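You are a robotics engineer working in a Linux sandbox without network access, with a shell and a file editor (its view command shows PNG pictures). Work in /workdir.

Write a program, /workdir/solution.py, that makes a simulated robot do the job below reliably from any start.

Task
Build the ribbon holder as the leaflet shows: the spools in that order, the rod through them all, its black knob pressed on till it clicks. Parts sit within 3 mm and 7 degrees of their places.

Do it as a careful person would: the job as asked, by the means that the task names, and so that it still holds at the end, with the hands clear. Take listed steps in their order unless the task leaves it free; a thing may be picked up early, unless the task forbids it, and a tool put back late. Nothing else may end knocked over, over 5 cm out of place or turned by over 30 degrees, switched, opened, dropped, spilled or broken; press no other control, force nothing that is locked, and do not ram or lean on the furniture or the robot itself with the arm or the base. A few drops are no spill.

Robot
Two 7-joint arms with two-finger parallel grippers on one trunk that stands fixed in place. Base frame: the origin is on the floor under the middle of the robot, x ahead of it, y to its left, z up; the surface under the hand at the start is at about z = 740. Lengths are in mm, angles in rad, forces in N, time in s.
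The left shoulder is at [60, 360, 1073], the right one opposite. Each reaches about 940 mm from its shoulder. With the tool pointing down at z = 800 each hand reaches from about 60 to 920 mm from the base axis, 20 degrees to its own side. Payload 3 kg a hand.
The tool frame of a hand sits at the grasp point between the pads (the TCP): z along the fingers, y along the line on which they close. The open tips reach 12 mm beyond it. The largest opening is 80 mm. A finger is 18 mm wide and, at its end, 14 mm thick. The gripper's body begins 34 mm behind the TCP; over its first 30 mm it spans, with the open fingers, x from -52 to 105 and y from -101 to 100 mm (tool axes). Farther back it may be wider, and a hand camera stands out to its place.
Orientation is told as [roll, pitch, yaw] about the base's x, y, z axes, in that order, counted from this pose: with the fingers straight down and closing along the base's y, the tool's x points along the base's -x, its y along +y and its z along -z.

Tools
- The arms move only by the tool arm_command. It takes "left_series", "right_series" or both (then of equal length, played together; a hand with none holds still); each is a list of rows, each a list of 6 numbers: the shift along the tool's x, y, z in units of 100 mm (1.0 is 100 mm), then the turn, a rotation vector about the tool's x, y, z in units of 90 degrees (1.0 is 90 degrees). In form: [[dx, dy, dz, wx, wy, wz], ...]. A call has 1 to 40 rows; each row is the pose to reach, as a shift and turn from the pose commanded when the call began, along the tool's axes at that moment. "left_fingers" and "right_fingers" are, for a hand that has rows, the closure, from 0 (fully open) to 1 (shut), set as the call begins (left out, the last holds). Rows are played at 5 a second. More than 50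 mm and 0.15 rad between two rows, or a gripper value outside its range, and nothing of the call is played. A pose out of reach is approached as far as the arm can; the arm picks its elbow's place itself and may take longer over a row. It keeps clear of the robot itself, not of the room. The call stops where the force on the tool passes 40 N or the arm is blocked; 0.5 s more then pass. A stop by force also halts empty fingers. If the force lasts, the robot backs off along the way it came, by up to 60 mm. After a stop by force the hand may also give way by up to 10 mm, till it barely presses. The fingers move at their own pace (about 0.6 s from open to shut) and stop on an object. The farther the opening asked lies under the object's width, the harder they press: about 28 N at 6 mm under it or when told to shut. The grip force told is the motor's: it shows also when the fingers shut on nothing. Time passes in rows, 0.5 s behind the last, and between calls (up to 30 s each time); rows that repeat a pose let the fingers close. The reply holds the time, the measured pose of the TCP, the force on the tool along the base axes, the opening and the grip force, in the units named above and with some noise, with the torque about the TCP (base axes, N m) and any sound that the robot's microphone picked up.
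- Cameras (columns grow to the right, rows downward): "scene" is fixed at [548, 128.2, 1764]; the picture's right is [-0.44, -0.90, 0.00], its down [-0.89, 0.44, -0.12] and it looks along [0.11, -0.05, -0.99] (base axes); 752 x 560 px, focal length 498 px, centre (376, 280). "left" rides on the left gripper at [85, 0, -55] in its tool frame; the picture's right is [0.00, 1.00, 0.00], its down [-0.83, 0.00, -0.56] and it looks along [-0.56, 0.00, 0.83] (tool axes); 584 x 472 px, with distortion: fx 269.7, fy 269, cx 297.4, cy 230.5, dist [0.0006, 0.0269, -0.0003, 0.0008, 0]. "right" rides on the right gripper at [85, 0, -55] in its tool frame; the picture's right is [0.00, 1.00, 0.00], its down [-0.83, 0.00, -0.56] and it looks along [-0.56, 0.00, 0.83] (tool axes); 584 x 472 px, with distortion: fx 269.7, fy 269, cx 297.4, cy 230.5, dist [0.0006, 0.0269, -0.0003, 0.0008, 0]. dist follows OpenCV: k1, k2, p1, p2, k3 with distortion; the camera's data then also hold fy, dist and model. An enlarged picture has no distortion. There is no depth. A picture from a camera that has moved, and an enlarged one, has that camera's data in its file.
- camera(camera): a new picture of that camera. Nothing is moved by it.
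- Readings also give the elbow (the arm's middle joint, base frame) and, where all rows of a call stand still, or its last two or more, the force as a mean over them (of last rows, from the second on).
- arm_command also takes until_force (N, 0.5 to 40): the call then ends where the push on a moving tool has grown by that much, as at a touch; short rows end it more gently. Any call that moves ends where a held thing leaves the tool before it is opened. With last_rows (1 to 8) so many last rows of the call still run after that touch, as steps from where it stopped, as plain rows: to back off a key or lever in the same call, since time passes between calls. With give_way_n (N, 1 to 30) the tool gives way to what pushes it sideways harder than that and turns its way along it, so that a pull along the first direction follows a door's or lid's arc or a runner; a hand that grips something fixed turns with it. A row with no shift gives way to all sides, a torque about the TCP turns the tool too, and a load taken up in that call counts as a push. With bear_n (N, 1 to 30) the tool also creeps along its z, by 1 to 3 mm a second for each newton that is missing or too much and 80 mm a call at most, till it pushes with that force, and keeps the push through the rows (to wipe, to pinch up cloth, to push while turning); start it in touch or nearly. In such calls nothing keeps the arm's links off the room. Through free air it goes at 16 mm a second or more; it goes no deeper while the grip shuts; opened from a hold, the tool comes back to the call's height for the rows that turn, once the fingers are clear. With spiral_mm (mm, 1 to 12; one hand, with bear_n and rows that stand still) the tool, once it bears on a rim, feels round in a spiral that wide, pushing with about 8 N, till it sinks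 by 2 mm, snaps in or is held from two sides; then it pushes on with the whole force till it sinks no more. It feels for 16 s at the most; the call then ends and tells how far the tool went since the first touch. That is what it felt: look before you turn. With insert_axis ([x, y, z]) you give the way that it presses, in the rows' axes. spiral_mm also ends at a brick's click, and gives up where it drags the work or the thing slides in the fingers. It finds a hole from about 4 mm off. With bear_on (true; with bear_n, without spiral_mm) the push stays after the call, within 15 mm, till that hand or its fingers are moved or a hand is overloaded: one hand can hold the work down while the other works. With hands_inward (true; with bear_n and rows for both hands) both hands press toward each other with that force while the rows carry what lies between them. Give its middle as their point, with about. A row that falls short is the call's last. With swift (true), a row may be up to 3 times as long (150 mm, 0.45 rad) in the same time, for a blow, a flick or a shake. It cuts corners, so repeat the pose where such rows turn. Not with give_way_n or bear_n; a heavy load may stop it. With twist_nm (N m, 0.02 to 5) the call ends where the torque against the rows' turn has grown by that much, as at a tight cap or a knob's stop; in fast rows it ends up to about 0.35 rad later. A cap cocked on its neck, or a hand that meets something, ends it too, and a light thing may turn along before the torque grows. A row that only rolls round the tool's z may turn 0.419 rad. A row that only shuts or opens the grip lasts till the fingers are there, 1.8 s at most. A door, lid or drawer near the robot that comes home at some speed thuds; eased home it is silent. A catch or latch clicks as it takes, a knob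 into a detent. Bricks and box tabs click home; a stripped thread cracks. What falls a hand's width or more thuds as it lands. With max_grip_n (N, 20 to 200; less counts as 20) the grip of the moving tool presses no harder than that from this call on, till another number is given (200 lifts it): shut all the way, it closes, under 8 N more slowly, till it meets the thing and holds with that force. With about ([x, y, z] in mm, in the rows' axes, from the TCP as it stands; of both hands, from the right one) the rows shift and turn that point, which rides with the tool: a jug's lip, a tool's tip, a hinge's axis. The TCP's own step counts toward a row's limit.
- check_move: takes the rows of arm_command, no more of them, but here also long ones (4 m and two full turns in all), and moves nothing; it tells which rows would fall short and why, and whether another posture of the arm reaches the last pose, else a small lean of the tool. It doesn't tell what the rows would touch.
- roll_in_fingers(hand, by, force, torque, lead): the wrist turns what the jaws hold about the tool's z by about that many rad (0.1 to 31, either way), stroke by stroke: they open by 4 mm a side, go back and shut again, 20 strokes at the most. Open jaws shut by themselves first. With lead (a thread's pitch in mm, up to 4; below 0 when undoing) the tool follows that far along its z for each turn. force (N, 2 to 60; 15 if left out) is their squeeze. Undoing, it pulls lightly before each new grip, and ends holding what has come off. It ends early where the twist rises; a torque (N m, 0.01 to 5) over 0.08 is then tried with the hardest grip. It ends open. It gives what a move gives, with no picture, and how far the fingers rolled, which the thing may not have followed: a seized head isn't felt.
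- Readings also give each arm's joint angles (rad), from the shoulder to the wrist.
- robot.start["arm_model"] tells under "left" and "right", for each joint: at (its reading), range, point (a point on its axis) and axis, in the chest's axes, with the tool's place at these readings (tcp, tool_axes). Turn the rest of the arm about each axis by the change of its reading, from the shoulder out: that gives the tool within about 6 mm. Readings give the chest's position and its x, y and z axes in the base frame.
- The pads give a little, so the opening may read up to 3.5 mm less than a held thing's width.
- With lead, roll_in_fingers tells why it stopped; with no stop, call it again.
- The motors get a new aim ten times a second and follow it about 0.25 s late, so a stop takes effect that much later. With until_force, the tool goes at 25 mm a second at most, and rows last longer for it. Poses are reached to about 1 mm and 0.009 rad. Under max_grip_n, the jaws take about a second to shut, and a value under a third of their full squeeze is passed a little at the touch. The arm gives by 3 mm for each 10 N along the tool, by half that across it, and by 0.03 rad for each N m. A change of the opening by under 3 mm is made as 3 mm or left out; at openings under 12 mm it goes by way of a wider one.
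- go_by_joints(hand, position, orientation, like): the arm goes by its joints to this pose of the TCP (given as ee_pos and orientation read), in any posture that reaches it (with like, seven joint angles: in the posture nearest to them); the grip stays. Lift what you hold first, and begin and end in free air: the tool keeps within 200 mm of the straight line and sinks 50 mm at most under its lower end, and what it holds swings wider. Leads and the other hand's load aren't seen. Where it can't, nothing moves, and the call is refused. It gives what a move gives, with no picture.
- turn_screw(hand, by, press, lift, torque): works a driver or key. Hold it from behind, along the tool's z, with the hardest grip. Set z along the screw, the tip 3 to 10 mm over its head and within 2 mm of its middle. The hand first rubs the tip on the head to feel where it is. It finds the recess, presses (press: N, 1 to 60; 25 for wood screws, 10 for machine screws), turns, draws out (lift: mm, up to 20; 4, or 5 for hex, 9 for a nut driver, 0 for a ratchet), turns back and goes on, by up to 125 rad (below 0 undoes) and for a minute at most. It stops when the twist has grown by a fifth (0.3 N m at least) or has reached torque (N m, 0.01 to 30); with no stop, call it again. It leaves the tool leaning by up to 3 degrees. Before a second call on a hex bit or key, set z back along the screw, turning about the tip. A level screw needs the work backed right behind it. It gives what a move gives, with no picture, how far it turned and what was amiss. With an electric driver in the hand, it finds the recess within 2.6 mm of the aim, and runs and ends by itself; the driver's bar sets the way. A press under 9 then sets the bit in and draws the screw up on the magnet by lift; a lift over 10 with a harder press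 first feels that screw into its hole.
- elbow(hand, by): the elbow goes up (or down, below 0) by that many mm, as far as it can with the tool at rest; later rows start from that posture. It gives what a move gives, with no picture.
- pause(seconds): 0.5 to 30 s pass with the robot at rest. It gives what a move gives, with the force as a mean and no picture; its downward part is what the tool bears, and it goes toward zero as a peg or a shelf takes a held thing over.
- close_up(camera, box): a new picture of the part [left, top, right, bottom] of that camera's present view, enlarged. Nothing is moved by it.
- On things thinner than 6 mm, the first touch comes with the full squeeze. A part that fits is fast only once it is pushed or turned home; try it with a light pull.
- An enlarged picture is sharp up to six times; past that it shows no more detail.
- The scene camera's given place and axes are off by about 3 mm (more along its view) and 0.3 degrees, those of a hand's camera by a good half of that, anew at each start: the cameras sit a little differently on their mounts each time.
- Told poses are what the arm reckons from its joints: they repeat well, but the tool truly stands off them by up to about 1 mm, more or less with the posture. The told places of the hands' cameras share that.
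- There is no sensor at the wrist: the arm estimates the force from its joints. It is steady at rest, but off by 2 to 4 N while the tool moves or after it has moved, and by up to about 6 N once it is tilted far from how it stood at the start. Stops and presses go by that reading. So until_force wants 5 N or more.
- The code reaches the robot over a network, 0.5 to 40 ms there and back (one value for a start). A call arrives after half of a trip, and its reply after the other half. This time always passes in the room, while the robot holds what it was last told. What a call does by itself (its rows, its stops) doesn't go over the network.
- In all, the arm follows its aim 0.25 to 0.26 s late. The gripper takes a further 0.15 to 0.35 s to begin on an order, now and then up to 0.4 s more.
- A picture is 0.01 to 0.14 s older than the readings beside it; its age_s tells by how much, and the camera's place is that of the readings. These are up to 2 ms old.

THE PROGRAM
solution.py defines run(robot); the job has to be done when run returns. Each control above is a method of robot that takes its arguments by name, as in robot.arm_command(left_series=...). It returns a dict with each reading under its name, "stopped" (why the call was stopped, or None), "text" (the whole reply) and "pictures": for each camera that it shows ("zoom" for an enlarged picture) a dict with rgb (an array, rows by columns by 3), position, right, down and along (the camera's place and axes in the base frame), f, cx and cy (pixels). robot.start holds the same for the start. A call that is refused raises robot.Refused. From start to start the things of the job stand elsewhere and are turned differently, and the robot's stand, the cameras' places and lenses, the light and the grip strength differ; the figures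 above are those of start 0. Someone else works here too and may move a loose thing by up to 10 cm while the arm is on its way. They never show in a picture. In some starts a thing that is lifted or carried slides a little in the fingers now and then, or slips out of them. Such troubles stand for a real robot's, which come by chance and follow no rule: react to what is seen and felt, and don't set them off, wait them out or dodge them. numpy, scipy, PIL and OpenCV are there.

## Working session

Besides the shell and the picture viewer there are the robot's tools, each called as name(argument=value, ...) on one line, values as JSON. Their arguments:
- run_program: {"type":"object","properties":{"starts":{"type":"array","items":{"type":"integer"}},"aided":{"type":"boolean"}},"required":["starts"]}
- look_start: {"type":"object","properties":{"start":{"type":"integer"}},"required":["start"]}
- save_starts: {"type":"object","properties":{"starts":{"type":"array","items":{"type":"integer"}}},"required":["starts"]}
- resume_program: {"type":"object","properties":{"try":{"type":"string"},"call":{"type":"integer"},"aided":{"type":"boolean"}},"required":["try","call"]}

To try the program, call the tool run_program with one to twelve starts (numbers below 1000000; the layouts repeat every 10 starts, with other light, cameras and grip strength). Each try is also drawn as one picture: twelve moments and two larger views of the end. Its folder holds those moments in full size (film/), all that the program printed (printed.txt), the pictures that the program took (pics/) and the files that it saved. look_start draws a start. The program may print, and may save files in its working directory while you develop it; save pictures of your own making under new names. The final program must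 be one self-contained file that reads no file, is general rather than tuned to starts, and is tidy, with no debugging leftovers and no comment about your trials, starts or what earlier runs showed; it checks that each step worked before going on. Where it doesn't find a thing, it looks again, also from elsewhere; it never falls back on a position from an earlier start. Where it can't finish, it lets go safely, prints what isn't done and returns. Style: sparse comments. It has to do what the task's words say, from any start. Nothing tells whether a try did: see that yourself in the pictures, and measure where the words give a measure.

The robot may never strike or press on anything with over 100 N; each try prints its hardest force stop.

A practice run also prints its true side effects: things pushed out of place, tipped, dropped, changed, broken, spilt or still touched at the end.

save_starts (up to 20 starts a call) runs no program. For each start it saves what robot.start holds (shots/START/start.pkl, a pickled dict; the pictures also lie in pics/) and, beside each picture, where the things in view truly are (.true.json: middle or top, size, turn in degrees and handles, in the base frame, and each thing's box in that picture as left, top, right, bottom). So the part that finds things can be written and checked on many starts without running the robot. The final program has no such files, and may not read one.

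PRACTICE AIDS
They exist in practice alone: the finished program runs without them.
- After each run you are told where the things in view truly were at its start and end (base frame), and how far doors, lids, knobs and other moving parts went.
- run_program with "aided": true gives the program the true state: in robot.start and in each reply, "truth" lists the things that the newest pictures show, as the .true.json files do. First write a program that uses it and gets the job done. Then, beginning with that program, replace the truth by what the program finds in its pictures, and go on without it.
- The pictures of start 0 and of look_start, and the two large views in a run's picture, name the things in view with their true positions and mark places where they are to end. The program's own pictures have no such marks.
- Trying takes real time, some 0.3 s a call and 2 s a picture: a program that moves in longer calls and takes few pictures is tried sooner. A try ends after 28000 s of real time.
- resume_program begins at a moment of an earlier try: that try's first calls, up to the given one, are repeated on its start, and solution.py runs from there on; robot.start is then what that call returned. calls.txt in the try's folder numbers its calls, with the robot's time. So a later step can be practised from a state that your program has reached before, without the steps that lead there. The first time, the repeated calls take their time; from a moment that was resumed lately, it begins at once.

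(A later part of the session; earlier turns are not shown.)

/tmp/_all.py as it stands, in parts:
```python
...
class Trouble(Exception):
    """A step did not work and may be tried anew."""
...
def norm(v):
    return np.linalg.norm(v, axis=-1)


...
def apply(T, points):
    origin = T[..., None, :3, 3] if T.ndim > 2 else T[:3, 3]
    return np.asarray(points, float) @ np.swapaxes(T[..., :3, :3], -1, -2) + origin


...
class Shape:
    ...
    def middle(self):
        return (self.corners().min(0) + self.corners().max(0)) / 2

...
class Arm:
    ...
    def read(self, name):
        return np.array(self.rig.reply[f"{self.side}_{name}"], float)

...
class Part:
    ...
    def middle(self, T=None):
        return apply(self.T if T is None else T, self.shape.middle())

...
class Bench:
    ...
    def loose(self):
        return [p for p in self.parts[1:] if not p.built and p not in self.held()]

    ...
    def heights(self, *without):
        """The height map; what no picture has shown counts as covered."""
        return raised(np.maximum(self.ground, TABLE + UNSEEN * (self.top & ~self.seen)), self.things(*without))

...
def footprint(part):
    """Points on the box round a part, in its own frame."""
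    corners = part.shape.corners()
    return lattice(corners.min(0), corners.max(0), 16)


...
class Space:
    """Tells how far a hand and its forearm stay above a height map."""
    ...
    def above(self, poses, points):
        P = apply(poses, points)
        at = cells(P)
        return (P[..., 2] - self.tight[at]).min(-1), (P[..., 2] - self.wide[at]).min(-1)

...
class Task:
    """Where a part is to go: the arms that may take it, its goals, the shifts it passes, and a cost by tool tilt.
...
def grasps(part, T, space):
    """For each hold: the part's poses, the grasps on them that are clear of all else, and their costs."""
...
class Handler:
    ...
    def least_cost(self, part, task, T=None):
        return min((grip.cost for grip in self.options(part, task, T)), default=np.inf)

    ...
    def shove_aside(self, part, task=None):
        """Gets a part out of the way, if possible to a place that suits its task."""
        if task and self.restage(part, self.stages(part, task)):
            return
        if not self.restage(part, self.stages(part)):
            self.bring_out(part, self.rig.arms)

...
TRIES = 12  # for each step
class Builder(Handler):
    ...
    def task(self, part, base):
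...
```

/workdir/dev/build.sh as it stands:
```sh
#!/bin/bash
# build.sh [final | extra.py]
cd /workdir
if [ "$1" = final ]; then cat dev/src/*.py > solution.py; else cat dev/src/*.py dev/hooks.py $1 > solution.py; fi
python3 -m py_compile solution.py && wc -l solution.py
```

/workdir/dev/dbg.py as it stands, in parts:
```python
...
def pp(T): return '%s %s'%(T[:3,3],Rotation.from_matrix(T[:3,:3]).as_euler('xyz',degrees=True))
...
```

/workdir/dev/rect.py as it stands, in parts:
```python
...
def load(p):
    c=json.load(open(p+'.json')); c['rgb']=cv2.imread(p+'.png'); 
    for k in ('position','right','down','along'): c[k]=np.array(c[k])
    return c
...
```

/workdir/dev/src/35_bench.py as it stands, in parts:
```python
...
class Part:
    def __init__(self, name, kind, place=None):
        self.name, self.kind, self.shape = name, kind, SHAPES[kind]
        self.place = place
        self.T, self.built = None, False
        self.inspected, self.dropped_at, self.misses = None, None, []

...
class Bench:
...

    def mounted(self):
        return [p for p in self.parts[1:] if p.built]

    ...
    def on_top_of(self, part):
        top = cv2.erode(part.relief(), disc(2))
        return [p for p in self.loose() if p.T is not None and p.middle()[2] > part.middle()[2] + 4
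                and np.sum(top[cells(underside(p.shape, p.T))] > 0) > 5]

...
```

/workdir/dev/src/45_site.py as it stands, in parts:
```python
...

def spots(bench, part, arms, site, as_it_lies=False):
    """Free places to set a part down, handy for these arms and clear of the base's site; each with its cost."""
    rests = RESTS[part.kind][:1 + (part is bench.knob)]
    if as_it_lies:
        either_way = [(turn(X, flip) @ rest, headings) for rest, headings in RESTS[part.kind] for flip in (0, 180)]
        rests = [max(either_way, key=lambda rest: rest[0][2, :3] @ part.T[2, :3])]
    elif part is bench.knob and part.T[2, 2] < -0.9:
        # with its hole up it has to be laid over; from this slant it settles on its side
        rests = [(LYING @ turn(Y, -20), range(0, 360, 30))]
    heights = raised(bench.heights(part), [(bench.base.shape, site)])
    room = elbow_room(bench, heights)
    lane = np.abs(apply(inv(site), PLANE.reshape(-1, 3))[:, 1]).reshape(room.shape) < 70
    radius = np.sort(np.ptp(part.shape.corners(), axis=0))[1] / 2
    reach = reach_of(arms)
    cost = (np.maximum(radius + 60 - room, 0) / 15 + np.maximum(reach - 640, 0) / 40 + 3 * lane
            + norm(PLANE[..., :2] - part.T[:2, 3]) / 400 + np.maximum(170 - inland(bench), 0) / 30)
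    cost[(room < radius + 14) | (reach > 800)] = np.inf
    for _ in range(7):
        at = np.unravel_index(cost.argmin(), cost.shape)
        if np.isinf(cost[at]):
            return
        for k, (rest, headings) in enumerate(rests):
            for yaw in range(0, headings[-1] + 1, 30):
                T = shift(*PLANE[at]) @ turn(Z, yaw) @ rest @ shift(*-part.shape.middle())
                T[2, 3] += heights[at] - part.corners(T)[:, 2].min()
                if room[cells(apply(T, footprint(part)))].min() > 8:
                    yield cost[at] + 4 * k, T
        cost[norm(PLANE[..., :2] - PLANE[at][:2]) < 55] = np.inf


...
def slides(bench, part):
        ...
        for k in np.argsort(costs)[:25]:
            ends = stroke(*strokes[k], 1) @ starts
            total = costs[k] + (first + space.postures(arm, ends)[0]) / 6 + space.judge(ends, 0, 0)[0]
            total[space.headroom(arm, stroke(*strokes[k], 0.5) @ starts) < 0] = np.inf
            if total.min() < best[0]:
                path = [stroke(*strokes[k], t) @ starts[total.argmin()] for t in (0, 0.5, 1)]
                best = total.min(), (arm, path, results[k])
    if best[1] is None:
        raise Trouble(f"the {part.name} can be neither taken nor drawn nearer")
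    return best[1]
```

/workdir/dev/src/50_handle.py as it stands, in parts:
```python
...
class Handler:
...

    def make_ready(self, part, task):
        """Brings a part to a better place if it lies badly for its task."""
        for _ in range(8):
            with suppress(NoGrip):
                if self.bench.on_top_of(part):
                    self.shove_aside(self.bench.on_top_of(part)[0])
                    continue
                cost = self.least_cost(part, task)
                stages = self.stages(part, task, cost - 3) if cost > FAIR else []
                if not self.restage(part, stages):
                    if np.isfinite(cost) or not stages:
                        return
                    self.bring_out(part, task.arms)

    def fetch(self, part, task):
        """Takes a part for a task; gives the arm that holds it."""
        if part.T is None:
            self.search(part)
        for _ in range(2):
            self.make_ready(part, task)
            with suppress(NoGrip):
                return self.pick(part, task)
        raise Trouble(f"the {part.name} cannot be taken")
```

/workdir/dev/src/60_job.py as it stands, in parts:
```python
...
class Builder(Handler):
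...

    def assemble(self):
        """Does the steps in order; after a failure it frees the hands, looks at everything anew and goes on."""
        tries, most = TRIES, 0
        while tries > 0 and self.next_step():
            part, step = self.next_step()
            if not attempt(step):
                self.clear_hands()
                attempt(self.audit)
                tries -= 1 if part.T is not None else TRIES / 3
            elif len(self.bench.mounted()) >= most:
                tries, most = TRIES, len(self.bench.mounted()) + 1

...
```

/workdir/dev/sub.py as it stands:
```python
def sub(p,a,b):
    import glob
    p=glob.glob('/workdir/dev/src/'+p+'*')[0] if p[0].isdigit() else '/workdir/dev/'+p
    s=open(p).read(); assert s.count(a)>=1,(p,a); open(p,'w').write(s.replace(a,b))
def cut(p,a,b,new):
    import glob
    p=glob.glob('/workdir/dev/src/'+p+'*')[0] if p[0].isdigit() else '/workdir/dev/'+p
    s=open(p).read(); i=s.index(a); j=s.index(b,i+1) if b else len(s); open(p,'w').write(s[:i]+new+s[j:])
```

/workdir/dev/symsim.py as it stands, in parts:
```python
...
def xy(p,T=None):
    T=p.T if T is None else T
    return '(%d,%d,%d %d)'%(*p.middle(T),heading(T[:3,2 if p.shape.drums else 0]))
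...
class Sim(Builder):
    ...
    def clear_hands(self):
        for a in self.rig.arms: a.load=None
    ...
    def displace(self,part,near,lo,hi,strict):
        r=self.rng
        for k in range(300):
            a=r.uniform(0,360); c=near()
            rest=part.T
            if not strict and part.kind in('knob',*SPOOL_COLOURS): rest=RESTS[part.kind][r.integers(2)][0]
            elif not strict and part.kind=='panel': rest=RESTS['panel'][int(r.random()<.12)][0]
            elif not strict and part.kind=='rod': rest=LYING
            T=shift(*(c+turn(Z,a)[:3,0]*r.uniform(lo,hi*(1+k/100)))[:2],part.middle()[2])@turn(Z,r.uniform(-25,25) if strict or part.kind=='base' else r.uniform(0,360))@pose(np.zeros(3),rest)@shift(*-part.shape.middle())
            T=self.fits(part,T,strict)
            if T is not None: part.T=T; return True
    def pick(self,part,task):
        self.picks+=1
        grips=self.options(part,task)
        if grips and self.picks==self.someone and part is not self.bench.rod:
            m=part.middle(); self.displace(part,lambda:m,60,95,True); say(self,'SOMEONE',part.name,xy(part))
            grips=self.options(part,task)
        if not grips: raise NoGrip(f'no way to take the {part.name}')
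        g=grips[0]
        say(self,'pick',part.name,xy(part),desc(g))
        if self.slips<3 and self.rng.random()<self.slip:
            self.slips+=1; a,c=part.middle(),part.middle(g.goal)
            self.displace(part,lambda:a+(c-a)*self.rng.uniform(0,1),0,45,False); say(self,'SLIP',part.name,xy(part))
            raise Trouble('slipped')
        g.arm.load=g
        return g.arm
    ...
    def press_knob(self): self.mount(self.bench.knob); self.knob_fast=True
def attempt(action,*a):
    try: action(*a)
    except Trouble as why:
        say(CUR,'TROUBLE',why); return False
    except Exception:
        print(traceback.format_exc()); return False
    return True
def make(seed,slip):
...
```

View /tmp/sym/42.png

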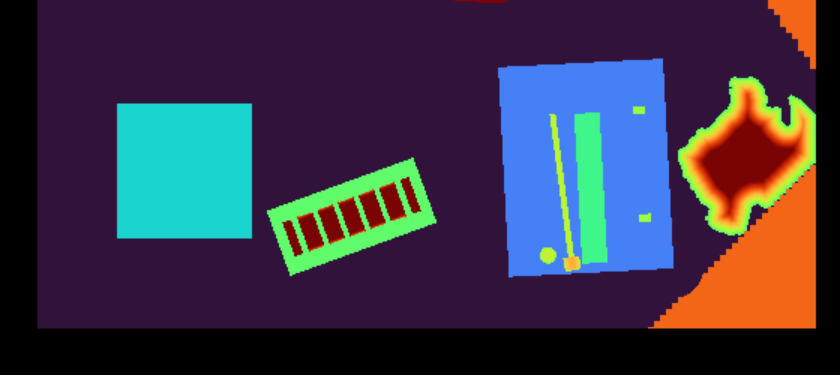

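```bash
cd /workdir; python3 - <<'E'
exec(open('dev/sub.py').read())
sub('10','''def attempt(action''','''class Stuck(Trouble):
    """A part cannot be moved until there is more room."""

    def __init__(self, part):
        super().__init__(f"the {part.name} can be neither taken nor drawn nearer")
        self.part = part


def attempt(action''')
sub('45','''        raise Trouble(f"the {part.name} can be neither taken nor drawn nearer")''','''        raise Stuck(part)''')
sub('50','''        raise Trouble(f"the {part.name} cannot be taken")''','''        raise Stuck(part)''')
sub('45','''def spots(bench''','''def spacing(part, others, T=None):
    """How far a part lies from the nearest of these others, seen from above."""
    P = apply(part.T if T is None else T, footprint(part))[:, None, :2]
    return min((norm(P - apply(p.T, footprint(p))[:, :2]).min() for p in others), default=np.inf)


def spots(bench''')
sub('45','''                    yield cost[at] + 4 * k, T''','''                    yield cost[at] + 4 * k + max(45 - spacing(part, bench.besides(part), T), 0) / 10, T''')
sub('35','''    def mounted(self):''','''    def besides(self, part):
        """The other loose parts whose places are known."""
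        return [p for p in self.loose() if p is not part and p.T is not None]

    def mounted(self):''')
sub('35','''        return [p for p in self.loose() if p.T is not None and p.middle()[2] > part.middle()[2] + 4''','''        return [p for p in self.besides(part) if p.middle()[2] > part.middle()[2] + 4''')
sub('35','''        self.inspected, self.dropped_at, self.misses = None, None, []''','''        self.inspected, self.dropped_at, self.misses, self.shoves = None, None, [], 0''')
sub('50','''    def make_ready(self''','''    def make_room(self, part, within=np.inf):
        """Moves aside the loose part that lies nearest to this one or to the holder; next time another."""
        base = self.bench.base
        near = {p: min(spacing(p, [part]), 3 * spacing(p, [base])) for p in self.bench.besides(part)}
        for other in sorted([p for p in near if near[p] < within], key=lambda p: near[p] + 60 * p.shoves):
            other.shoves += 1
            with suppress(Stuck):
                return self.shove_aside(other)

    def make_ready(self''')
sub('60','''    def assemble(self):
''','''    def work(self, part, step, stubborn):
        """Does a step. Makes room for a part that is stuck, and beforehand if the step keeps failing."""
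        try:
            if stubborn and part.T is not None:
                self.make_room(part, 30)
            step()
        except Stuck as stuck:
            self.make_room(stuck.part)
            raise

    def assemble(self):
''')
sub('60','''            if not attempt(step):
                self.clear_hands()''','''            if not attempt(self.work, part, step, tries in (TRIES - 4, TRIES - 8)):
                self.clear_hands()''')
E
cat /tmp/sa.txt /tmp/sb.txt | grep -v "troubles 0"; wc -l /tmp/sa.txt /tmp/sb.txt;  export OMP_NUM_THREADS=1 OPENBLAS_NUM_THREADS=1; timeout 500 python3 dev/symsim.py 42 42 0.2 -v | tail -16
```

```text
42 48_252 FAIL rod picks 35 slips 2 drags 0 troubles 11 {'TROUBLE the rod cannot be taken'} 26s
  16 /tmp/sa.txt
  13 /tmp/sb.txt
  29 total
    SLIP rod (722,-351,764 7)
    TROUBLE slipped
    drag top rail (728,-388,754 3) (751,-398,754 3)
    TROUBLE the rod can be neither taken nor drawn nearer
    pick rod (722,-351,764 7) r3.7(624,-364,772 y7 t-22 > 723,-165,786 y110 t-22)
      BUILT
    pick knob (638,-331,758 -39) r0.1(638,-331,762 y0 t4 > 622,-203,754 y15 t3)
    SLIP knob (635,-239,751 -140)
    TROUBLE slipped
    pick knob (635,-239,751 -140) r0.9(634,-240,756 y39 t9 > 611,-146,756 y30 t9)
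      set (612,-146,751 -150)
    pick knob (612,-146,751 -150) l4.2(605,-149,756 y-150 t41 > 653,31,783 y110 t41)
      BUILT
    pick top rail (751,-398,754 3) r1.0(752,-398,764 y3 t20 > 689,-69,844 y110 t19)
      BUILT
42 48_252 ok picks 21 slips 3 drags 1 troubles 1 {'TROUBLE the rod can be neither taken nor drawn nearer'} 108s
```

```bash
cd /workdir; pkill -f symsim; cat /tmp/sa.txt /tmp/sb.txt | grep -v "troubles 0"; export OMP_NUM_THREADS=1 OPENBLAS_NUM_THREADS=1; sed -i 's/self.slips<3/self.slips<4/' dev/symsim.py; (nohup nice python3 dev/symsim.py 100 190 0.3 > /tmp/sa.txt 2>&1 &); dev/build.sh
```

```text
42 48_252 FAIL rod picks 35 slips 2 drags 0 troubles 11 {'TROUBLE the rod cannot be taken'} 26s
2481 solution.py
```

run_program(starts=[282,285,291,293,294,296])

```text
start 282: the program ran to its end; ended at 565 s after 380 calls; force stops 0; side effects: none; picture: runs/056_start282/film.png
truly, at the start (base frame, mm): ribbon holder base middle [756.0, -77.0, 751.0], turned -113.0 degrees; satin ribbon spool middle [795.0, 98.0, 771.0], turned 38.0 degrees; satin ribbon spool middle [705.0, 181.0, 771.0], turned 38.0 degrees; satin ribbon spool middle [795.0, 208.0, 771.0], turned 38.0 degrees; satin ribbon spool middle [705.0, 125.0, 771.0], turned 38.0 degrees; satin ribbon spool middle [795.0, 153.0, 771.0], turned 38.0 degrees; end panel middle [866.0, -282.0, 754.0], turned 13.0 degrees; end panel middle [612.0, -178.0, 746.0], turned -94.0 degrees; spool rod middle [757.0, -457.0, 764.0], turned -87.0 degrees; top rail middle [726.0, -388.0, 754.0], turned 3.0 degrees; rod knob middle [636.0, -331.0, 758.0], turned -115.0 degrees; reel board middle [750.0, 153.0, 747.0], turned -90.0 degrees; holder parts board middle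 [753.0, -382.0, 752.0], turned -87.0 degrees
truly, at the end (base frame, mm): ribbon holder base middle [689.0, -65.0, 751.0], turned -69.0 degrees; satin ribbon spool middle [669.0, -11.0, 778.0], turned 21.0 degrees; satin ribbon spool middle [679.0, -38.0, 778.0], turned 21.0 degrees; satin ribbon spool middle [689.0, -65.0, 778.0], turned -159.0 degrees; satin ribbon spool middle [699.0, -93.0, 778.0], turned 21.0 degrees; satin ribbon spool middle [709.0, -120.0, 778.0], turned 21.0 degrees; end panel middle [719.0, -144.0, 796.0], turned 111.0 degrees; end panel middle [660.0, 13.0, 796.0], turned 112.0 degrees; spool rod middle [690.0, -68.0, 778.0], turned 21.0 degrees; top rail middle [689.0, -65.0, 834.0], turned 110.0 degrees; rod knob middle [654.0, 29.0, 778.0], turned 21.0 degrees; holder parts board middle [753.0, -382.0, 752.0], turned -87.0 degrees
The ribbon holder is built.

start 285: the program ran to its end; ended at 577 s after 410 calls; force stops 0; side effects: none; picture: runs/056_start285/film.png
truly, at the start (base frame, mm): ribbon holder base middle [783.0, -45.0, 751.0], turned 48.0 degrees; satin ribbon spool middle [795.0, 148.0, 771.0], turned 38.0 degrees; satin ribbon spool middle [705.0, 231.0, 771.0], turned 38.0 degrees; satin ribbon spool middle [795.0, 258.0, 771.0], turned 38.0 degrees; satin ribbon spool middle [705.0, 175.0, 771.0], turned 38.0 degrees; satin ribbon spool middle [795.0, 203.0, 771.0], turned 38.0 degrees; end panel middle [608.0, -25.0, 746.0], turned 131.0 degrees; end panel middle [757.0, -229.0, 754.0], turned -14.0 degrees; spool rod middle [769.0, -379.0, 764.0], turned -90.0 degrees; top rail middle [741.0, -309.0, 754.0], turned 0.0 degrees; rod knob middle [645.0, -196.0, 758.0], turned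 44.0 degrees; reel board middle [750.0, 203.0, 747.0], turned -90.0 degrees; holder parts board middle [768.0, -304.0, 752.0], turned -90.0 degrees
truly, at the end (base frame, mm): ribbon holder base middle [634.0, -16.0, 751.0], turned -90.0 degrees; satin ribbon spool middle [634.0, 41.0, 778.0], turned 0.0 degrees; satin ribbon spool middle [634.0, 12.0, 778.0], turned 180.0 degrees; satin ribbon spool middle [634.0, -16.0, 778.0], turned 0.0 degrees; satin ribbon spool middle [634.0, -45.0, 778.0], turned 0.0 degrees; satin ribbon spool middle [634.0, -75.0, 778.0], turned 0.0 degrees; end panel middle [635.0, 68.0, 796.0], turned 88.0 degrees; end panel middle [634.0, -100.0, 796.0], turned -89.0 degrees; spool rod middle [634.0, -20.0, 778.0], turned 0.0 degrees; top rail middle [635.0, -16.0, 834.0], turned 90.0 degrees; rod knob middle [635.0, 84.0, 778.0], turned 180.0 degrees
The ribbon holder is built.

start 291: the program ran to its end; ended at 616 s after 374 calls; force stops 0; side effects: none; picture: runs/056_start291/film.png
truly, at the start (base frame, mm): ribbon holder base middle [796.0, -159.0, 751.0], turned -102.0 degrees; satin ribbon spool middle [795.0, 48.0, 771.0], turned 38.0 degrees; satin ribbon spool middle [705.0, 131.0, 771.0], turned 38.0 degrees; satin ribbon spool middle [795.0, 158.0, 771.0], turned 38.0 degrees; satin ribbon spool middle [705.0, 75.0, 771.0], turned 38.0 degrees; satin ribbon spool middle [795.0, 103.0, 771.0], turned 38.0 degrees; end panel middle [935.0, -267.0, 746.0], turned -121.0 degrees; end panel middle [637.0, -177.0, 746.0], turned 7.0 degrees; spool rod middle [730.0, -497.0, 764.0], turned -91.0 degrees; top rail middle [704.0, -383.0, 754.0], turned -151.0 degrees; rod knob middle [633.0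, -278.0, 750.0], turned -91.0 degrees; reel board middle [750.0, 103.0, 747.0], turned -90.0 degrees; holder parts board middle [730.0, -421.0, 752.0], turned -91.0 degrees
truly, at the end (base frame, mm): ribbon holder base middle [632.0, -103.0, 751.0], turned -90.0 degrees; satin ribbon spool middle [633.0, -45.0, 778.0], turned 0.0 degrees; satin ribbon spool middle [632.0, -74.0, 778.0], turned 0.0 degrees; satin ribbon spool middle [632.0, -104.0, 778.0], turned 0.0 degrees; satin ribbon spool middle [632.0, -132.0, 778.0], turned 0.0 degrees; satin ribbon spool middle [632.0, -162.0, 778.0], turned 0.0 degrees; end panel middle [632.0, -187.0, 796.0], turned -91.0 degrees; end panel middle [633.0, -19.0, 796.0], turned 90.0 degrees; spool rod middle [632.0, -106.0, 778.0], turned 0.0 degrees; top rail middle [632.0, -103.0, 834.0], turned -91.0 degrees; rod knob middle [633.0, -2.0, 778.0], turned 0.0 degrees; holder parts board middle [730.0, -421.0, 752.0], turned -91.0 degrees
The ribbon holder is built.

start 293: the program ran to its end; ended at 488 s after 351 calls; force stops 0; side effects: none; picture: runs/056_start293/film.png
truly, at the start (base frame, mm): ribbon holder base middle [824.0, 80.0, 751.0], turned 47.0 degrees; satin ribbon spool middle [795.0, 248.0, 771.0], turned 38.0 degrees; satin ribbon spool middle [705.0, 331.0, 771.0], turned 38.0 degrees; satin ribbon spool middle [795.0, 358.0, 771.0], turned 38.0 degrees; satin ribbon spool middle [705.0, 275.0, 771.0], turned 38.0 degrees; satin ribbon spool middle [795.0, 303.0, 771.0], turned 38.0 degrees; end panel middle [628.0, 137.0, 746.0], turned 2.0 degrees; end panel middle [632.0, -3.0, 746.0], turned -91.0 degrees; spool rod middle [784.0, -278.0, 764.0], turned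 -80.0 degrees; top rail middle [745.0, -214.0, 754.0], turned 10.0 degrees; rod knob middle [645.0, -290.0, 758.0], turned 105.0 degrees; holder parts board middle [770.0, -204.0, 752.0], turned -80.0 degrees
truly, at the end (base frame, mm): ribbon holder base middle [664.0, 83.0, 751.0], turned -80.0 degrees; satin ribbon spool middle [654.0, 140.0, 778.0], turned 10.0 degrees; satin ribbon spool middle [659.0, 112.0, 778.0], turned 10.0 degrees; satin ribbon spool middle [664.0, 83.0, 778.0], turned 10.0 degrees; satin ribbon spool middle [669.0, 55.0, 778.0], turned -170.0 degrees; satin ribbon spool middle [673.0, 26.0, 778.0], turned 10.0 degrees; end panel middle [678.0, 0.0, 796.0], turned 99.0 degrees; end panel middle [650.0, 166.0, 796.0], turned -79.0 degrees; spool rod middle [664.0, 81.0, 778.0], turned 10.0 degrees; top rail middle [664.0, 84.0, 834.0], turned 99.0 degrees; rod knob middle [647.0, 183.0, 778.0], turned -170.0 degrees
The ribbon holder is built.

start 294: the program ran to its end; ended at 502 s after 344 calls; force stops 0; side effects: none; picture: runs/056_start294/film.png
truly, at the start (base frame, mm): ribbon holder base middle [769.0, -60.0, 751.0], turned -94.0 degrees; satin ribbon spool middle [790.0, 151.0, 771.0], turned 37.0 degrees; satin ribbon spool middle [702.0, 236.0, 771.0], turned 36.0 degrees; satin ribbon spool middle [793.0, 260.0, 771.0], turned 36.0 degrees; satin ribbon spool middle [700.0, 180.0, 771.0], turned 37.0 degrees; satin ribbon spool middle [791.0, 206.0, 771.0], turned 36.0 degrees; end panel middle [649.0, -174.0, 751.0], turned 75.0 degrees; end panel middle [849.0, -222.0, 754.0], turned 160.0 degrees; spool rod middle [732.0, -380.0, 764.0], turned -87.0 degrees; top rail middle [700.0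, -311.0, 754.0], turned 3.0 degrees; rod knob middle [897.0, -98.0, 750.0], turned 33.0 degrees; holder parts board middle [727.0, -305.0, 752.0], turned -87.0 degrees
truly, at the end (base frame, mm): ribbon holder base middle [621.0, 5.0, 751.0], turned -89.0 degrees; satin ribbon spool middle [620.0, 63.0, 778.0], turned 1.0 degrees; satin ribbon spool middle [620.0, 34.0, 778.0], turned 1.0 degrees; satin ribbon spool middle [621.0, 5.0, 778.0], turned 1.0 degrees; satin ribbon spool middle [621.0, -24.0, 778.0], turned 1.0 degrees; satin ribbon spool middle [621.0, -53.0, 778.0], turned 1.0 degrees; end panel middle [622.0, -79.0, 796.0], turned -74.0 degrees; end panel middle [620.0, 89.0, 796.0], turned 76.0 degrees; spool rod middle [621.0, 2.0, 778.0], turned 1.0 degrees; top rail middle [621.0, 6.0, 834.0], turned 91.0 degrees; rod knob middle [620.0, 106.0, 778.0], turned 1.0 degrees; holder parts board middle [727.0, -304.0, 752.0], turned -87.0 degrees
The ribbon holder is built.

start 296: the program ran to its end; ended at 468 s after 314 calls; force stops 0; side effects: none; picture: runs/056_start296/film.png
truly, at the start (base frame, mm): ribbon holder base middle [817.0, -93.0, 751.0], turned -19.0 degrees; satin ribbon spool middle [795.0, 98.0, 771.0], turned 38.0 degrees; satin ribbon spool middle [705.0, 181.0, 771.0], turned 38.0 degrees; satin ribbon spool middle [795.0, 208.0, 771.0], turned 38.0 degrees; satin ribbon spool middle [705.0, 125.0, 771.0], turned 38.0 degrees; satin ribbon spool middle [795.0, 153.0, 771.0], turned 38.0 degrees; end panel middle [586.0, -13.0, 746.0], turned -89.0 degrees; end panel middle [597.0, -155.0, 746.0], turned -103.0 degrees; spool rod middle [773.0, -451.0, 764.0], turned -94.0 degrees;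 top rail middle [751.0, -379.0, 754.0], turned -4.0 degrees; rod knob middle [662.0, -203.0, 750.0], turned -44.0 degrees; reel board middle [750.0, 153.0, 747.0], turned -90.0 degrees; holder parts board middle [778.0, -376.0, 752.0], turned -94.0 degrees
truly, at the end (base frame, mm): ribbon holder base middle [698.0, -68.0, 751.0], turned -71.0 degrees; satin ribbon spool middle [680.0, -14.0, 778.0], turned -161.0 degrees; satin ribbon spool middle [689.0, -41.0, 778.0], turned 19.0 degrees; satin ribbon spool middle [698.0, -68.0, 778.0], turned 19.0 degrees; satin ribbon spool middle [708.0, -96.0, 778.0], turned 19.0 degrees; satin ribbon spool middle [717.0, -123.0, 778.0], turned 19.0 degrees; end panel middle [726.0, -148.0, 796.0], turned -71.0 degrees; end panel middle [671.0, 12.0, 796.0], turned 109.0 degrees; spool rod middle [699.0, -71.0, 778.0], turned 19.0 degrees; top rail middle [699.0, -68.0, 834.0], turned 109.0 degrees; rod knob middle [666.0, 27.0, 778.0], turned 19.0 degrees
The ribbon holder is built.
```

```bash
cd /workdir; cat dev/lg.sh; for d in runs/056_*; do echo $d; grep -E "TROUBLE|CRASH|STOP|drag|shove|restage|picked|SWING" $d/log.txt | grep -v "picked .* spool" | cut -c1-150; done; cat /tmp/sa.txt
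```

```text
#!/bin/bash
# lg.sh RUN [from-line] : condensed log
f=$(ls /workdir/runs/$(printf %03d ${1%_*})_start$([[ $1 == *_* ]] && echo ${1#*_} || echo "*")/log.txt)
grep -v "noreach\| base 0.[89]\| base 1.0\|look .* 0.[89]\|free short \[ *-\?0\.[0-9]* *-\?0\.[0-9]* *-\?0\.\|grip 0.[89].*moved \[ *-\?[01]\.[0-9]* *-\?[01]\.[0-9]* *-\?[01]\.\|it sank and" $f | tail -n +${2:-1} | sed 's/  */ /g' | cut -c1-${3:-125}
runs/056_start282
 30   picked base right c0.1 [756.2 -76.7 764.9] y-22.4 t-0.0 -> [689.8 -70.1 765.7] y20.3 t0.0 w34.7
 38    restage pink spool 21
 57   restage second panel 15
 68    picked second panel right c2.0 [ 878.3 -279.1  763.9] y13.4 t-19.9 -> [ 694.  -322.   764.6] y-179.9 t-19.9 w47.4
 77   restage second panel 2
 85    picked second panel right c1.0 [ 692.5 -322.5  762.2] y-179.6 t3.9 -> [ 823.2 -190.   754.7] y179.9 t3.8 w47.4
101   picked second panel right c3.8 [ 822.4 -189.9  756.3] y-180.0 t44.3 -> [ 723.3 -157.5  811.7] y110.8 t-45.7 w47.6
112    STOP stopped in row 5 (right hand): it sank and bears again, or is held from two sides; the com
125   picked first panel right c3.4 [ 610.4 -195.1  756.8] y-94.1 t43.7 -> [664.7  -2.3 813.1] y110.5 t-46.3 w47.6
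263   picked rod right c5.1 [ 658.9 -464.9  772.2] y2.8 t-21.7 -> [ 726.5 -165.1  787.8] y110.6 t-21.9 w20.7
291   restage knob 30
307    picked knob right c6.5 [ 636.4 -326.3  766. ] y89.9 t60.1 -> [ 614.  -204.   755.9] y-0.0 t-29.9 w21.4
329   picked knob left c3.3 [ 615.  -204.8  756. ] y-179.6 t42.1 -> [650.9  34.  782.2] y110.6 t42.2 w21.2
363   picked top rail right c0.8 [ 727.2 -388.6  764.6] y2.7 t23.9 -> [688.5 -64.7 844. ] y110.6 t24.0 w33.4
runs/056_start285
 21   shove_aside first panel 
 21    restage first panel 10
 29     picked first panel left c0.1 [598.7 -15.  753.9] y-49.7 t7.9 -> [732.   70.  753.7] y-90.1 t7.9 w47.1
 45   picked base left c0.9 [782.8 -44.5 765. ] y-42.1 t-24.0 -> [630.6 -20.  765.3] y-179.8 t-24.1 w34.6
 53    shove_aside knob 
 53     restage knob 30
 62      picked knob left c4.3 [ 640.6 -197.2  766.6] y-164.6 t60.1 -> [700.  344.6 756. ] y-89.9 t-29.9 w21.1
 71   restage first panel 23
 82    picked first panel right c1.7 [731.9  70.8 757.6] y90.0 t-16.0 -> [757.6 -98.8 756.7] y120.0 t-16.0 w47.1
 98   picked first panel right c3.5 [756.3 -95.4 756.1] y120.4 t44.0 -> [633.3  52.9 812.7] y89.8 t-46.0 w47.3
113   restage second panel 24
121    STOP stopped in row 2 (right hand): the held thing left the tool; the commanded pose is now the
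121    TROUBLE in pick the right arm stopped on its way: stopped in row 2 (right hand): the held thing left the tool; the commanded pose is now the me
122   TROUBLE the second panel slipped out of the fingers
130   restage second panel 26
138    TROUBLE in pick the fingers did not close on the second panel
146   restage second panel 30
155    picked second panel right c2.1 [ 866.8 -254.7  764.1] y-13.9 t-15.9 -> [753.4 -87.6 757. ] y120.4 t-16.0 w47.1
172   picked second panel right c2.9 [755.6 -90.7 757. ] y120.3 t44.2 -> [ 633.4 -114.7  808.1] y89.6 t-45.8 w47.3
221   STOP stopped in row 4 (left hand): the held thing left the tool; the commanded pose is now the 
221   TROUBLE in lower the left arm stopped on its way: stopped in row 4 (left hand): the held thing left the tool; the commanded pose is now the meas
222   TROUBLE the yellow spool slipped out of the fingers
324   picked rod right c3.6 [ 669.4 -381.   771.3] y-0.2 t-21.9 -> [ 632.3 -122.4  783.7] y89.6 t-22.0 w20.5
364   picked knob left c2.3 [703.2 342.6 756.8] y89.0 t42.1 -> [633.6  91.6 783. ] y89.2 t42.2 w20.8
393   picked top rail right c0.6 [ 742.2 -308.7  764.2] y-0.5 t19.9 -> [632.9 -15.6 843.2] y89.2 t20.1 w33.0
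runs/056_start291
 21   shove_aside first panel 
 21    restage first panel 10
 29     picked first panel right c0.9 [ 652.3 -174.8  754.7] y6.5 t8.1 -> [720.  -69.1 754.8] y89.9 t8.1 w46.9
 45   picked base right c0.0 [ 795.1 -160.3  764.2] y167.4 t0.0 -> [ 629.4 -110.   765.3] y179.9 t-0.1 w34.7
 53   restage second panel 30
 53    restage second panel 44
 53    drag second panel
 56   restage second panel 30
 56    restage second panel 44
 56    drag second panel
 76   picked second panel right c4.8 [ 826.9 -229.5  756.4] y-122.4 t44.1 -> [ 629.6 -206.   800.6] y89.6 t-45.8 w47.1
 91   restage first panel 30
 91    restage first panel 64
 91    drag first panel
 98   restage first panel 30
106    TROUBLE in pick there is no way to take the first panel
106   restage first panel 30
106    restage first panel 64
106    drag first panel
129   picked first panel left c4.9 [740.3 -73.9 755.9] y91.1 t44.0 -> [630.7 -14.7 813.1] y-90.3 t-46.0 w47.1
266   picked rod right c3.9 [ 629.3 -498.2  771.4] y-1.2 t-21.4 -> [ 631.5 -211.5  785.3] y90.1 t-21.6 w20.7
294   restage knob 30
305    picked knob right c0.5 [ 633.1 -279.1  755. ] y89.9 t-16.0 -> [613.6 222.7 755. ] y74.9 t-16.0 w21.2
325   picked knob left c3.0 [614.5 228.2 756.2] y-89.6 t-27.7 -> [631.7   1.5 777.8] y90.3 t62.4 w20.7
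356   picked top rail right c1.0 [ 704.4 -382.6  763.8] y28.3 t23.9 -> [ 632.2 -102.1  843.2] y90.3 t24.0 w33.1
runs/056_start293
 21   shove_aside first panel 
 21    restage first panel 28
 29     picked first panel right c0.6 [631.8 -17.7 753.7] y89.3 t-4.1 -> [ 648.9 -598.   754.3] y-179.8 t-4.1 w47.0
 37   shove_aside second panel 
 37    restage second panel 12
 48     picked second panel left c1.0 [650.8 137.4 754.1] y2.5 t3.9 -> [594.  -74.  754.9] y-179.8 t3.9 w47.0
 65   picked base left c0.6 [824.5  80.8 765.2] y-43.3 t-20.2 -> [661.3  80.2 765.2] y-170.2 t-20.0 w34.8
 81   picked second panel left c3.4 [598.4 -73.9 756.8] y179.7 t43.8 -> [674.6   9.8 813.9] y-80.1 t-46.4 w47.4
 96   restage first panel 22
108    picked first panel right c1.2 [ 651.5 -597.8  755. ] y-0.1 t15.9 -> [ 622.  -559.3  755.9] y-90.1 t15.9 w47.0
124   picked first panel right c3.4 [ 622.9 -561.1  757.2] y-89.8 t44.1 -> [650.9 149.1 814. ] y99.8 t-45.9 w47.4
261   picked rod right c3.7 [ 688.8 -293.1  771. ] y10.4 t-21.8 -> [679.9 -16.8 785.2] y99.8 t-22.1 w20.7
304   picked knob left c5.4 [ 644.4 -291.7  767.4] y-45.2 t-36.1 -> [644.3 190.7 779.2] y99.5 t54.0 w21.1
334   picked top rail right c1.5 [ 745.  -214.4  763.7] y10.8 t15.9 -> [662.6  82.6 842.8] y99.8 t16.1 w33.3
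runs/056_start294
 29   picked base right c0.0 [769.3 -60.9 764.9] y-4.0 t-3.9 -> [620.   -0.  765.4] y0.1 t-4.0 w34.7
 37    restage knob 30
 47     picked knob right c5.0 [ 893.8 -100.   756.4] y-165.1 t35.8 -> [790.5  41.1 756.4] y-165.1 t35.8 w20.7
 64   picked first panel right c2.8 [ 833.5 -217.   763.8] y159.5 t44.0 -> [619.6  73.1 812.8] y90.1 t-45.9 w47.3
 79   restage second panel 4
 87    picked second panel right c0.6 [ 655.  -153.4  755.8] y75.5 t7.3 -> [739.7 -90.2 753.7] y120.0 t-0.0 w47.1
104   picked second panel right c3.3 [741.5 -92.1 757.2] y119.3 t40.0 -> [619.5 -95.5 813.2] y90.3 t-50.0 w47.3
259   picked rod right c4.3 [ 634.9 -388.   771.9] y2.7 t-21.9 -> [ 620.3 -100.8  785.5] y90.0 t-22.0 w20.6
298   picked knob left c3.0 [791.4  40.  756.3] y44.8 t-28.2 -> [619.5 108.9 778.2] y90.3 t61.9 w20.9
327   picked top rail right c0.7 [ 700.8 -311.4  763.7] y3.1 t24.1 -> [620.    5.1 842.2] y90.6 t24.2 w33.3
runs/056_start296
 30   picked base right c1.2 [816.6 -94.  764.4] y71.4 t-11.4 -> [699.6 -70.2 764.6] y20.0 t-11.6 w34.6
 38    restage pink spool 27
 65   picked first panel left c6.3 [586.7 -36.5 756.4] y-89.4 t40.0 -> [ 723.7 -138.7  818.5] y-70.8 t-50.0 w47.3
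 90   picked second panel right c3.3 [ 593.  -172.7  757.1] y-102.7 t44.1 -> [675.   -3.7 813.3] y109.4 t-45.9 w47.3
228   picked rod right c3.5 [ 674.2 -446.3  772.4] y-4.2 t-21.7 -> [ 731.5 -166.3  786.9] y109.2 t-21.8 w20.5
268   picked knob left c4.6 [ 661.7 -202.6  759.3] y0.2 t-31.9 -> [660.8  34.7 777.4] y109.0 t58.2 w20.8
297   picked top rail right c0.9 [ 751.8 -378.5  763.6] y-4.7 t20.4 -> [696.9 -68.3 842.5] y109.0 t20.5 w33.0
100 48_252 ok picks 18 slips 2 drags 1 troubles 0  72s
101 48_253 ok picks 24 slips 4 drags 1 troubles 0  82s
102 48_254 ok picks 20 slips 4 drags 0 troubles 0  64s
103 48_255 ok picks 17 slips 4 drags 0 troubles 0  52s
104 49_256 ok picks 14 slips 2 drags 0 troubles 0  17s
105 49_257 ok picks 16 slips 2 drags 1 troubles 0  36s
106 49_258 ok picks 20 slips 4 drags 0 troubles 0  61s
107 49_259 ok picks 19 slips 4 drags 2 troubles 0  84s
108 49_260 ok picks 18 slips 4 drags 0 troubles 0  65s
109 49_261 ok picks 20 slips 4 drags 1 troubles 0  82s
110 49_262 ok picks 19 slips 4 drags 0 troubles 0  61s
111 49_263 ok picks 20 slips 4 drags 1 troubles 0  31s
112 49_264 ok picks 17 slips 4 drags 0 troubles 0  45s
113 49_265 ok picks 18 slips 4 drags 0 troubles 0  51s
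114 49_266 ok picks 16 slips 4 drags 0 troubles 0  14s
115 49_267 ok picks 22 slips 4 drags 1 troubles 0  57s
116 45_210 ok picks 16 slips 2 drags 0 troubles 0  54s
117 45_211 ok picks 21 slips 4 drags 1 troubles 0  70s
118 45_212 ok picks 18 slips 4 drags 0 troubles 0  76s
119 45_213 ok picks 19 slips 4 drags 0 troubles 0  19s
```

```bash
cd /workdir; pkill -f symsim; export OMP_NUM_THREADS=1 OPENBLAS_NUM_THREADS=1; python3 - <<'E'
exec(open('dev/sub.py').read())
sub('symsim.py',"for k in range(300):","for k in range(600):")
sub('symsim.py',"            if T is not None: part.T=T; return True","""            if T is not None and not strict and k<250 and part is not self.bench.base and spacing(part,self.bench.besides(part)+[self.bench.base],T)>12: continue
            if T is not None: part.T=T; return True""")
sub('symsim.py',"self.rng.random()<self.slip:","self.rng.random()<self.slip*(.3 if part in self.bench.spools else 1):")
E
(nohup nice python3 dev/symsim.py 200 259 0.35 > /tmp/sa.txt 2>&1 &); (nohup nice python3 dev/symsim.py 260 320 0.35 > /tmp/sb.txt 2>&1 &); sleep 575; cat /tmp/sa.txt /tmp/sb.txt | grep -v "troubles 0"; cat /tmp/sa.txt /tmp/sb.txt | wc -l
```

```text
203 47_239 ok picks 20 slips 4 drags 1 troubles 1 {'TROUBLE no way to take the knob'} 84s
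262 47_240 FAIL rod picks 143 slips 3 drags 101 troubles 9 {'TROUBLE the rod can be neither taken nor drawn nearer'} 174s
17
```

```bash
sleep 575; cat /tmp/sa.txt /tmp/sb.txt | grep -v "troubles 0"; cat /tmp/sa.txt /tmp/sb.txt | wc -l
```

```text
203 47_239 ok picks 20 slips 4 drags 1 troubles 1 {'TROUBLE no way to take the knob'} 84s
210 48_246 ok picks 24 slips 4 drags 4 troubles 1 {'TROUBLE the green spool can be neither taken nor drawn nearer'} 59s
213 48_249 ok picks 20 slips 3 drags 2 troubles 1 {'TROUBLE no way to take the knob'} 139s
262 47_240 FAIL rod picks 143 slips 3 drags 101 troubles 9 {'TROUBLE the rod can be neither taken nor drawn nearer'} 174s
31
```

```bash
cd /workdir; grep -n "" /tmp/sym/262.txt | sed -n '18,62p' | cut -c1-120; grep -B6 -A8 "neither" /tmp/sym/210.txt | cut -c1-120
```

```text
18:pick green spool (795,359,771 -89) l2.5(795,358,776 y-89 t10 > 690,69,783 y-70 t10)
19:  BUILT
20:pick blue spool (705,275,771 -89) l3.5(705,277,776 y90 t13 > 699,43,783 y110 t13)
21:  BUILT
22:pick pink spool (795,303,771 -89) l3.4(795,305,776 y90 t17 > 709,17,783 y110 t17)
23:  BUILT
24:pick rod (751,-269,763 0) r3.8(651,-270,772 y0 t-21 > 723,-25,786 y110 t-22)
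25:SLIP rod (855,24,747 -71)
26:TROUBLE slipped
27:drag rod (855,24,747 -71) (837,42,747 -71)
28:drag rod (837,42,747 -71) (837,67,747 -71)
29:drag rod (837,67,747 -71) (847,90,747 -71)
30:drag rod (847,90,747 -71) (837,67,747 -71)
31:drag rod (837,67,747 -71) (847,90,747 -71)
32:drag rod (847,90,747 -71) (837,67,747 -71)
33:drag rod (837,67,747 -71) (847,90,747 -71)
34:drag rod (847,90,747 -71) (837,67,747 -71)
35:drag rod (837,67,747 -71) (847,90,747 -71)
36:drag rod (847,90,747 -71) (837,67,747 -71)
37:drag rod (837,67,747 -71) (847,90,747 -71)
38:drag rod (847,90,747 -71) (837,67,747 -71)
39:drag rod (837,67,747 -71) (847,90,747 -71)
40:drag rod (847,90,747 -71) (837,67,747 -71)
41:drag rod (837,67,747 -71) (847,90,747 -71)
42:drag rod (847,90,747 -71) (837,67,747 -71)
43:pick knob (746,172,751 59) l1.2(748,176,756 y59 t30 > 688,-129,764 y90 t30)
44:  set (688,-134,759 89)
45:TROUBLE the rod can be neither taken nor drawn nearer
46:drag rod (837,67,747 -71) (847,90,747 -71)
47:drag rod (847,90,747 -71) (837,67,747 -71)
48:drag rod (837,67,747 -71) (847,90,747 -71)
49:drag rod (847,90,747 -71) (837,67,747 -71)
50:drag rod (837,67,747 -71) (847,90,747 -71)
51:drag rod (847,90,747 -71) (837,67,747 -71)
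52:drag rod (837,67,747 -71) (847,90,747 -71)
53:drag rod (847,90,747 -71) (837,67,747 -71)
54:drag rod (837,67,747 -71) (847,90,747 -71)
55:drag rod (847,90,747 -71) (837,67,747 -71)
56:drag rod (837,67,747 -71) (847,90,747 -71)
57:drag rod (847,90,747 -71) (837,67,747 -71)
58:drag rod (837,67,747 -71) (847,90,747 -71)
59:drag rod (847,90,747 -71) (837,67,747 -71)
60:drag rod (837,67,747 -71) (847,90,747 -71)
61:drag rod (847,90,747 -71) (837,67,747 -71)
62:drag top rail (722,-199,754 0) (740,-181,754 0)
  BUILT
pick green spool (796,207,771 -89) l5.7(796,206,776 y-89 t10 > 699,-69,783 y110 t9)
SLIP green spool (743,6,765 4)
TROUBLE slipped
pick pink spool (778,8,765 29) r3.9(777,6,773 y-150 t13 > 711,-309,781 y90 t13)
  set (710,-310,773 -90)
TROUBLE the green spool can be neither taken nor drawn nearer
drag green spool (743,6,765 4) (768,6,765 4)
pick green spool (768,6,765 4) r3.3(767,6,770 y-175 t9 > 699,-69,783 y110 t9)
  BUILT
pick blue spool (706,124,771 -90) r4.1(705,124,781 y89 t5 > 711,-96,788 y110 t5)
  BUILT
pick pink spool (710,-310,773 -90) r2.2(710,-308,778 y90 t18 > 719,-122,783 y110 t17)
  BUILT
pick rod (773,-451,763 -4) r3.5(673,-444,772 y-4 t-21 > 733,-165,786 y110 t-22)
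```

View /tmp/sym/262.png

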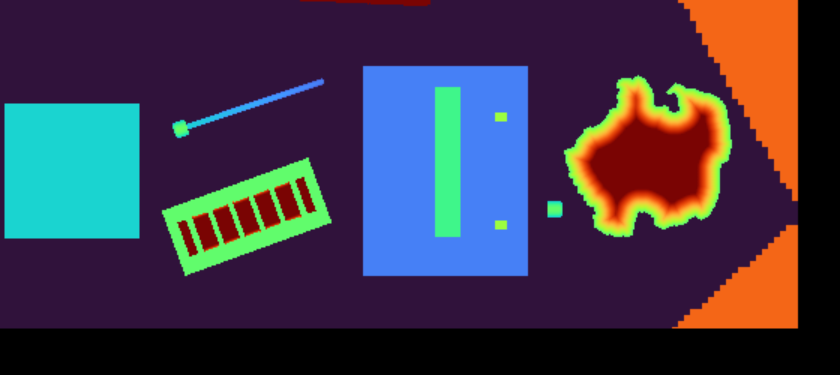

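```bash
cd /workdir; cat > dev/symload.py <<'E'
import sys
_a=sys.argv; sys.argv=['x']; __name__='lib'
exec(open('/workdir/dev/symsim.py').read())
def symload(seed):
    B,run=make(seed,0); st=pickle.load(open(f'/tmp/sym/{seed}.pkl','rb')); b=B.bench
    for p,(T,built,place) in zip(b.parts,st[:-1]): p.T,p.built,p.place=T,built,place
    B.site=st[-1]; B.someone=-1
    return B,b,B.rig
E
cat > /tmp/t4.py <<'E'
exec(open('dev/symload.py').read())
B,b,rig=symload(262); p=b.rod; task=B.task(p,b.base.T)
print(pp(p.T), sum(len(g[1]) for g in grasps(p,p.T,Space(b.heights(p)))))
for name,arms,lies in (('right',task.arms,False),('right lies',task.arms,True),('both',rig.arms,False)):
    print(name)
    for c,T in spots(b,p,arms,B.site,lies):
        print('  %.1f'%c,xy(p,T),'task %.1f'%B.least_cost(p,task,T),'move %.1f'%B.least_cost(p,Task(rig.arms,[T])))
print(B.least_cost(p,Task(rig.arms,[p.T])))
E
python3 /tmp/t4.py; cat /tmp/sa.txt /tmp/sb.txt | grep -v "troubles 0"
```

```text
[806.82 158.5  751.31] [103.24 -80.86   5.48] 178
right
right lies
both
  4.1 (810,88,751 -90) task inf move 0.6
  4.1 (810,88,751 -60) task inf move inf
  4.1 (810,88,751 89) task inf move inf
  4.1 (810,88,751 120) task inf move inf
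0.5212284250872062
203 47_239 ok picks 20 slips 4 drags 1 troubles 1 {'TROUBLE no way to take the knob'} 84s
210 48_246 ok picks 24 slips 4 drags 4 troubles 1 {'TROUBLE the green spool can be neither taken nor drawn nearer'} 59s
213 48_249 ok picks 20 slips 3 drags 2 troubles 1 {'TROUBLE no way to take the knob'} 139s
262 47_240 FAIL rod picks 143 slips 3 drags 101 troubles 9 {'TROUBLE the rod can be neither taken nor drawn nearer'} 174s
```

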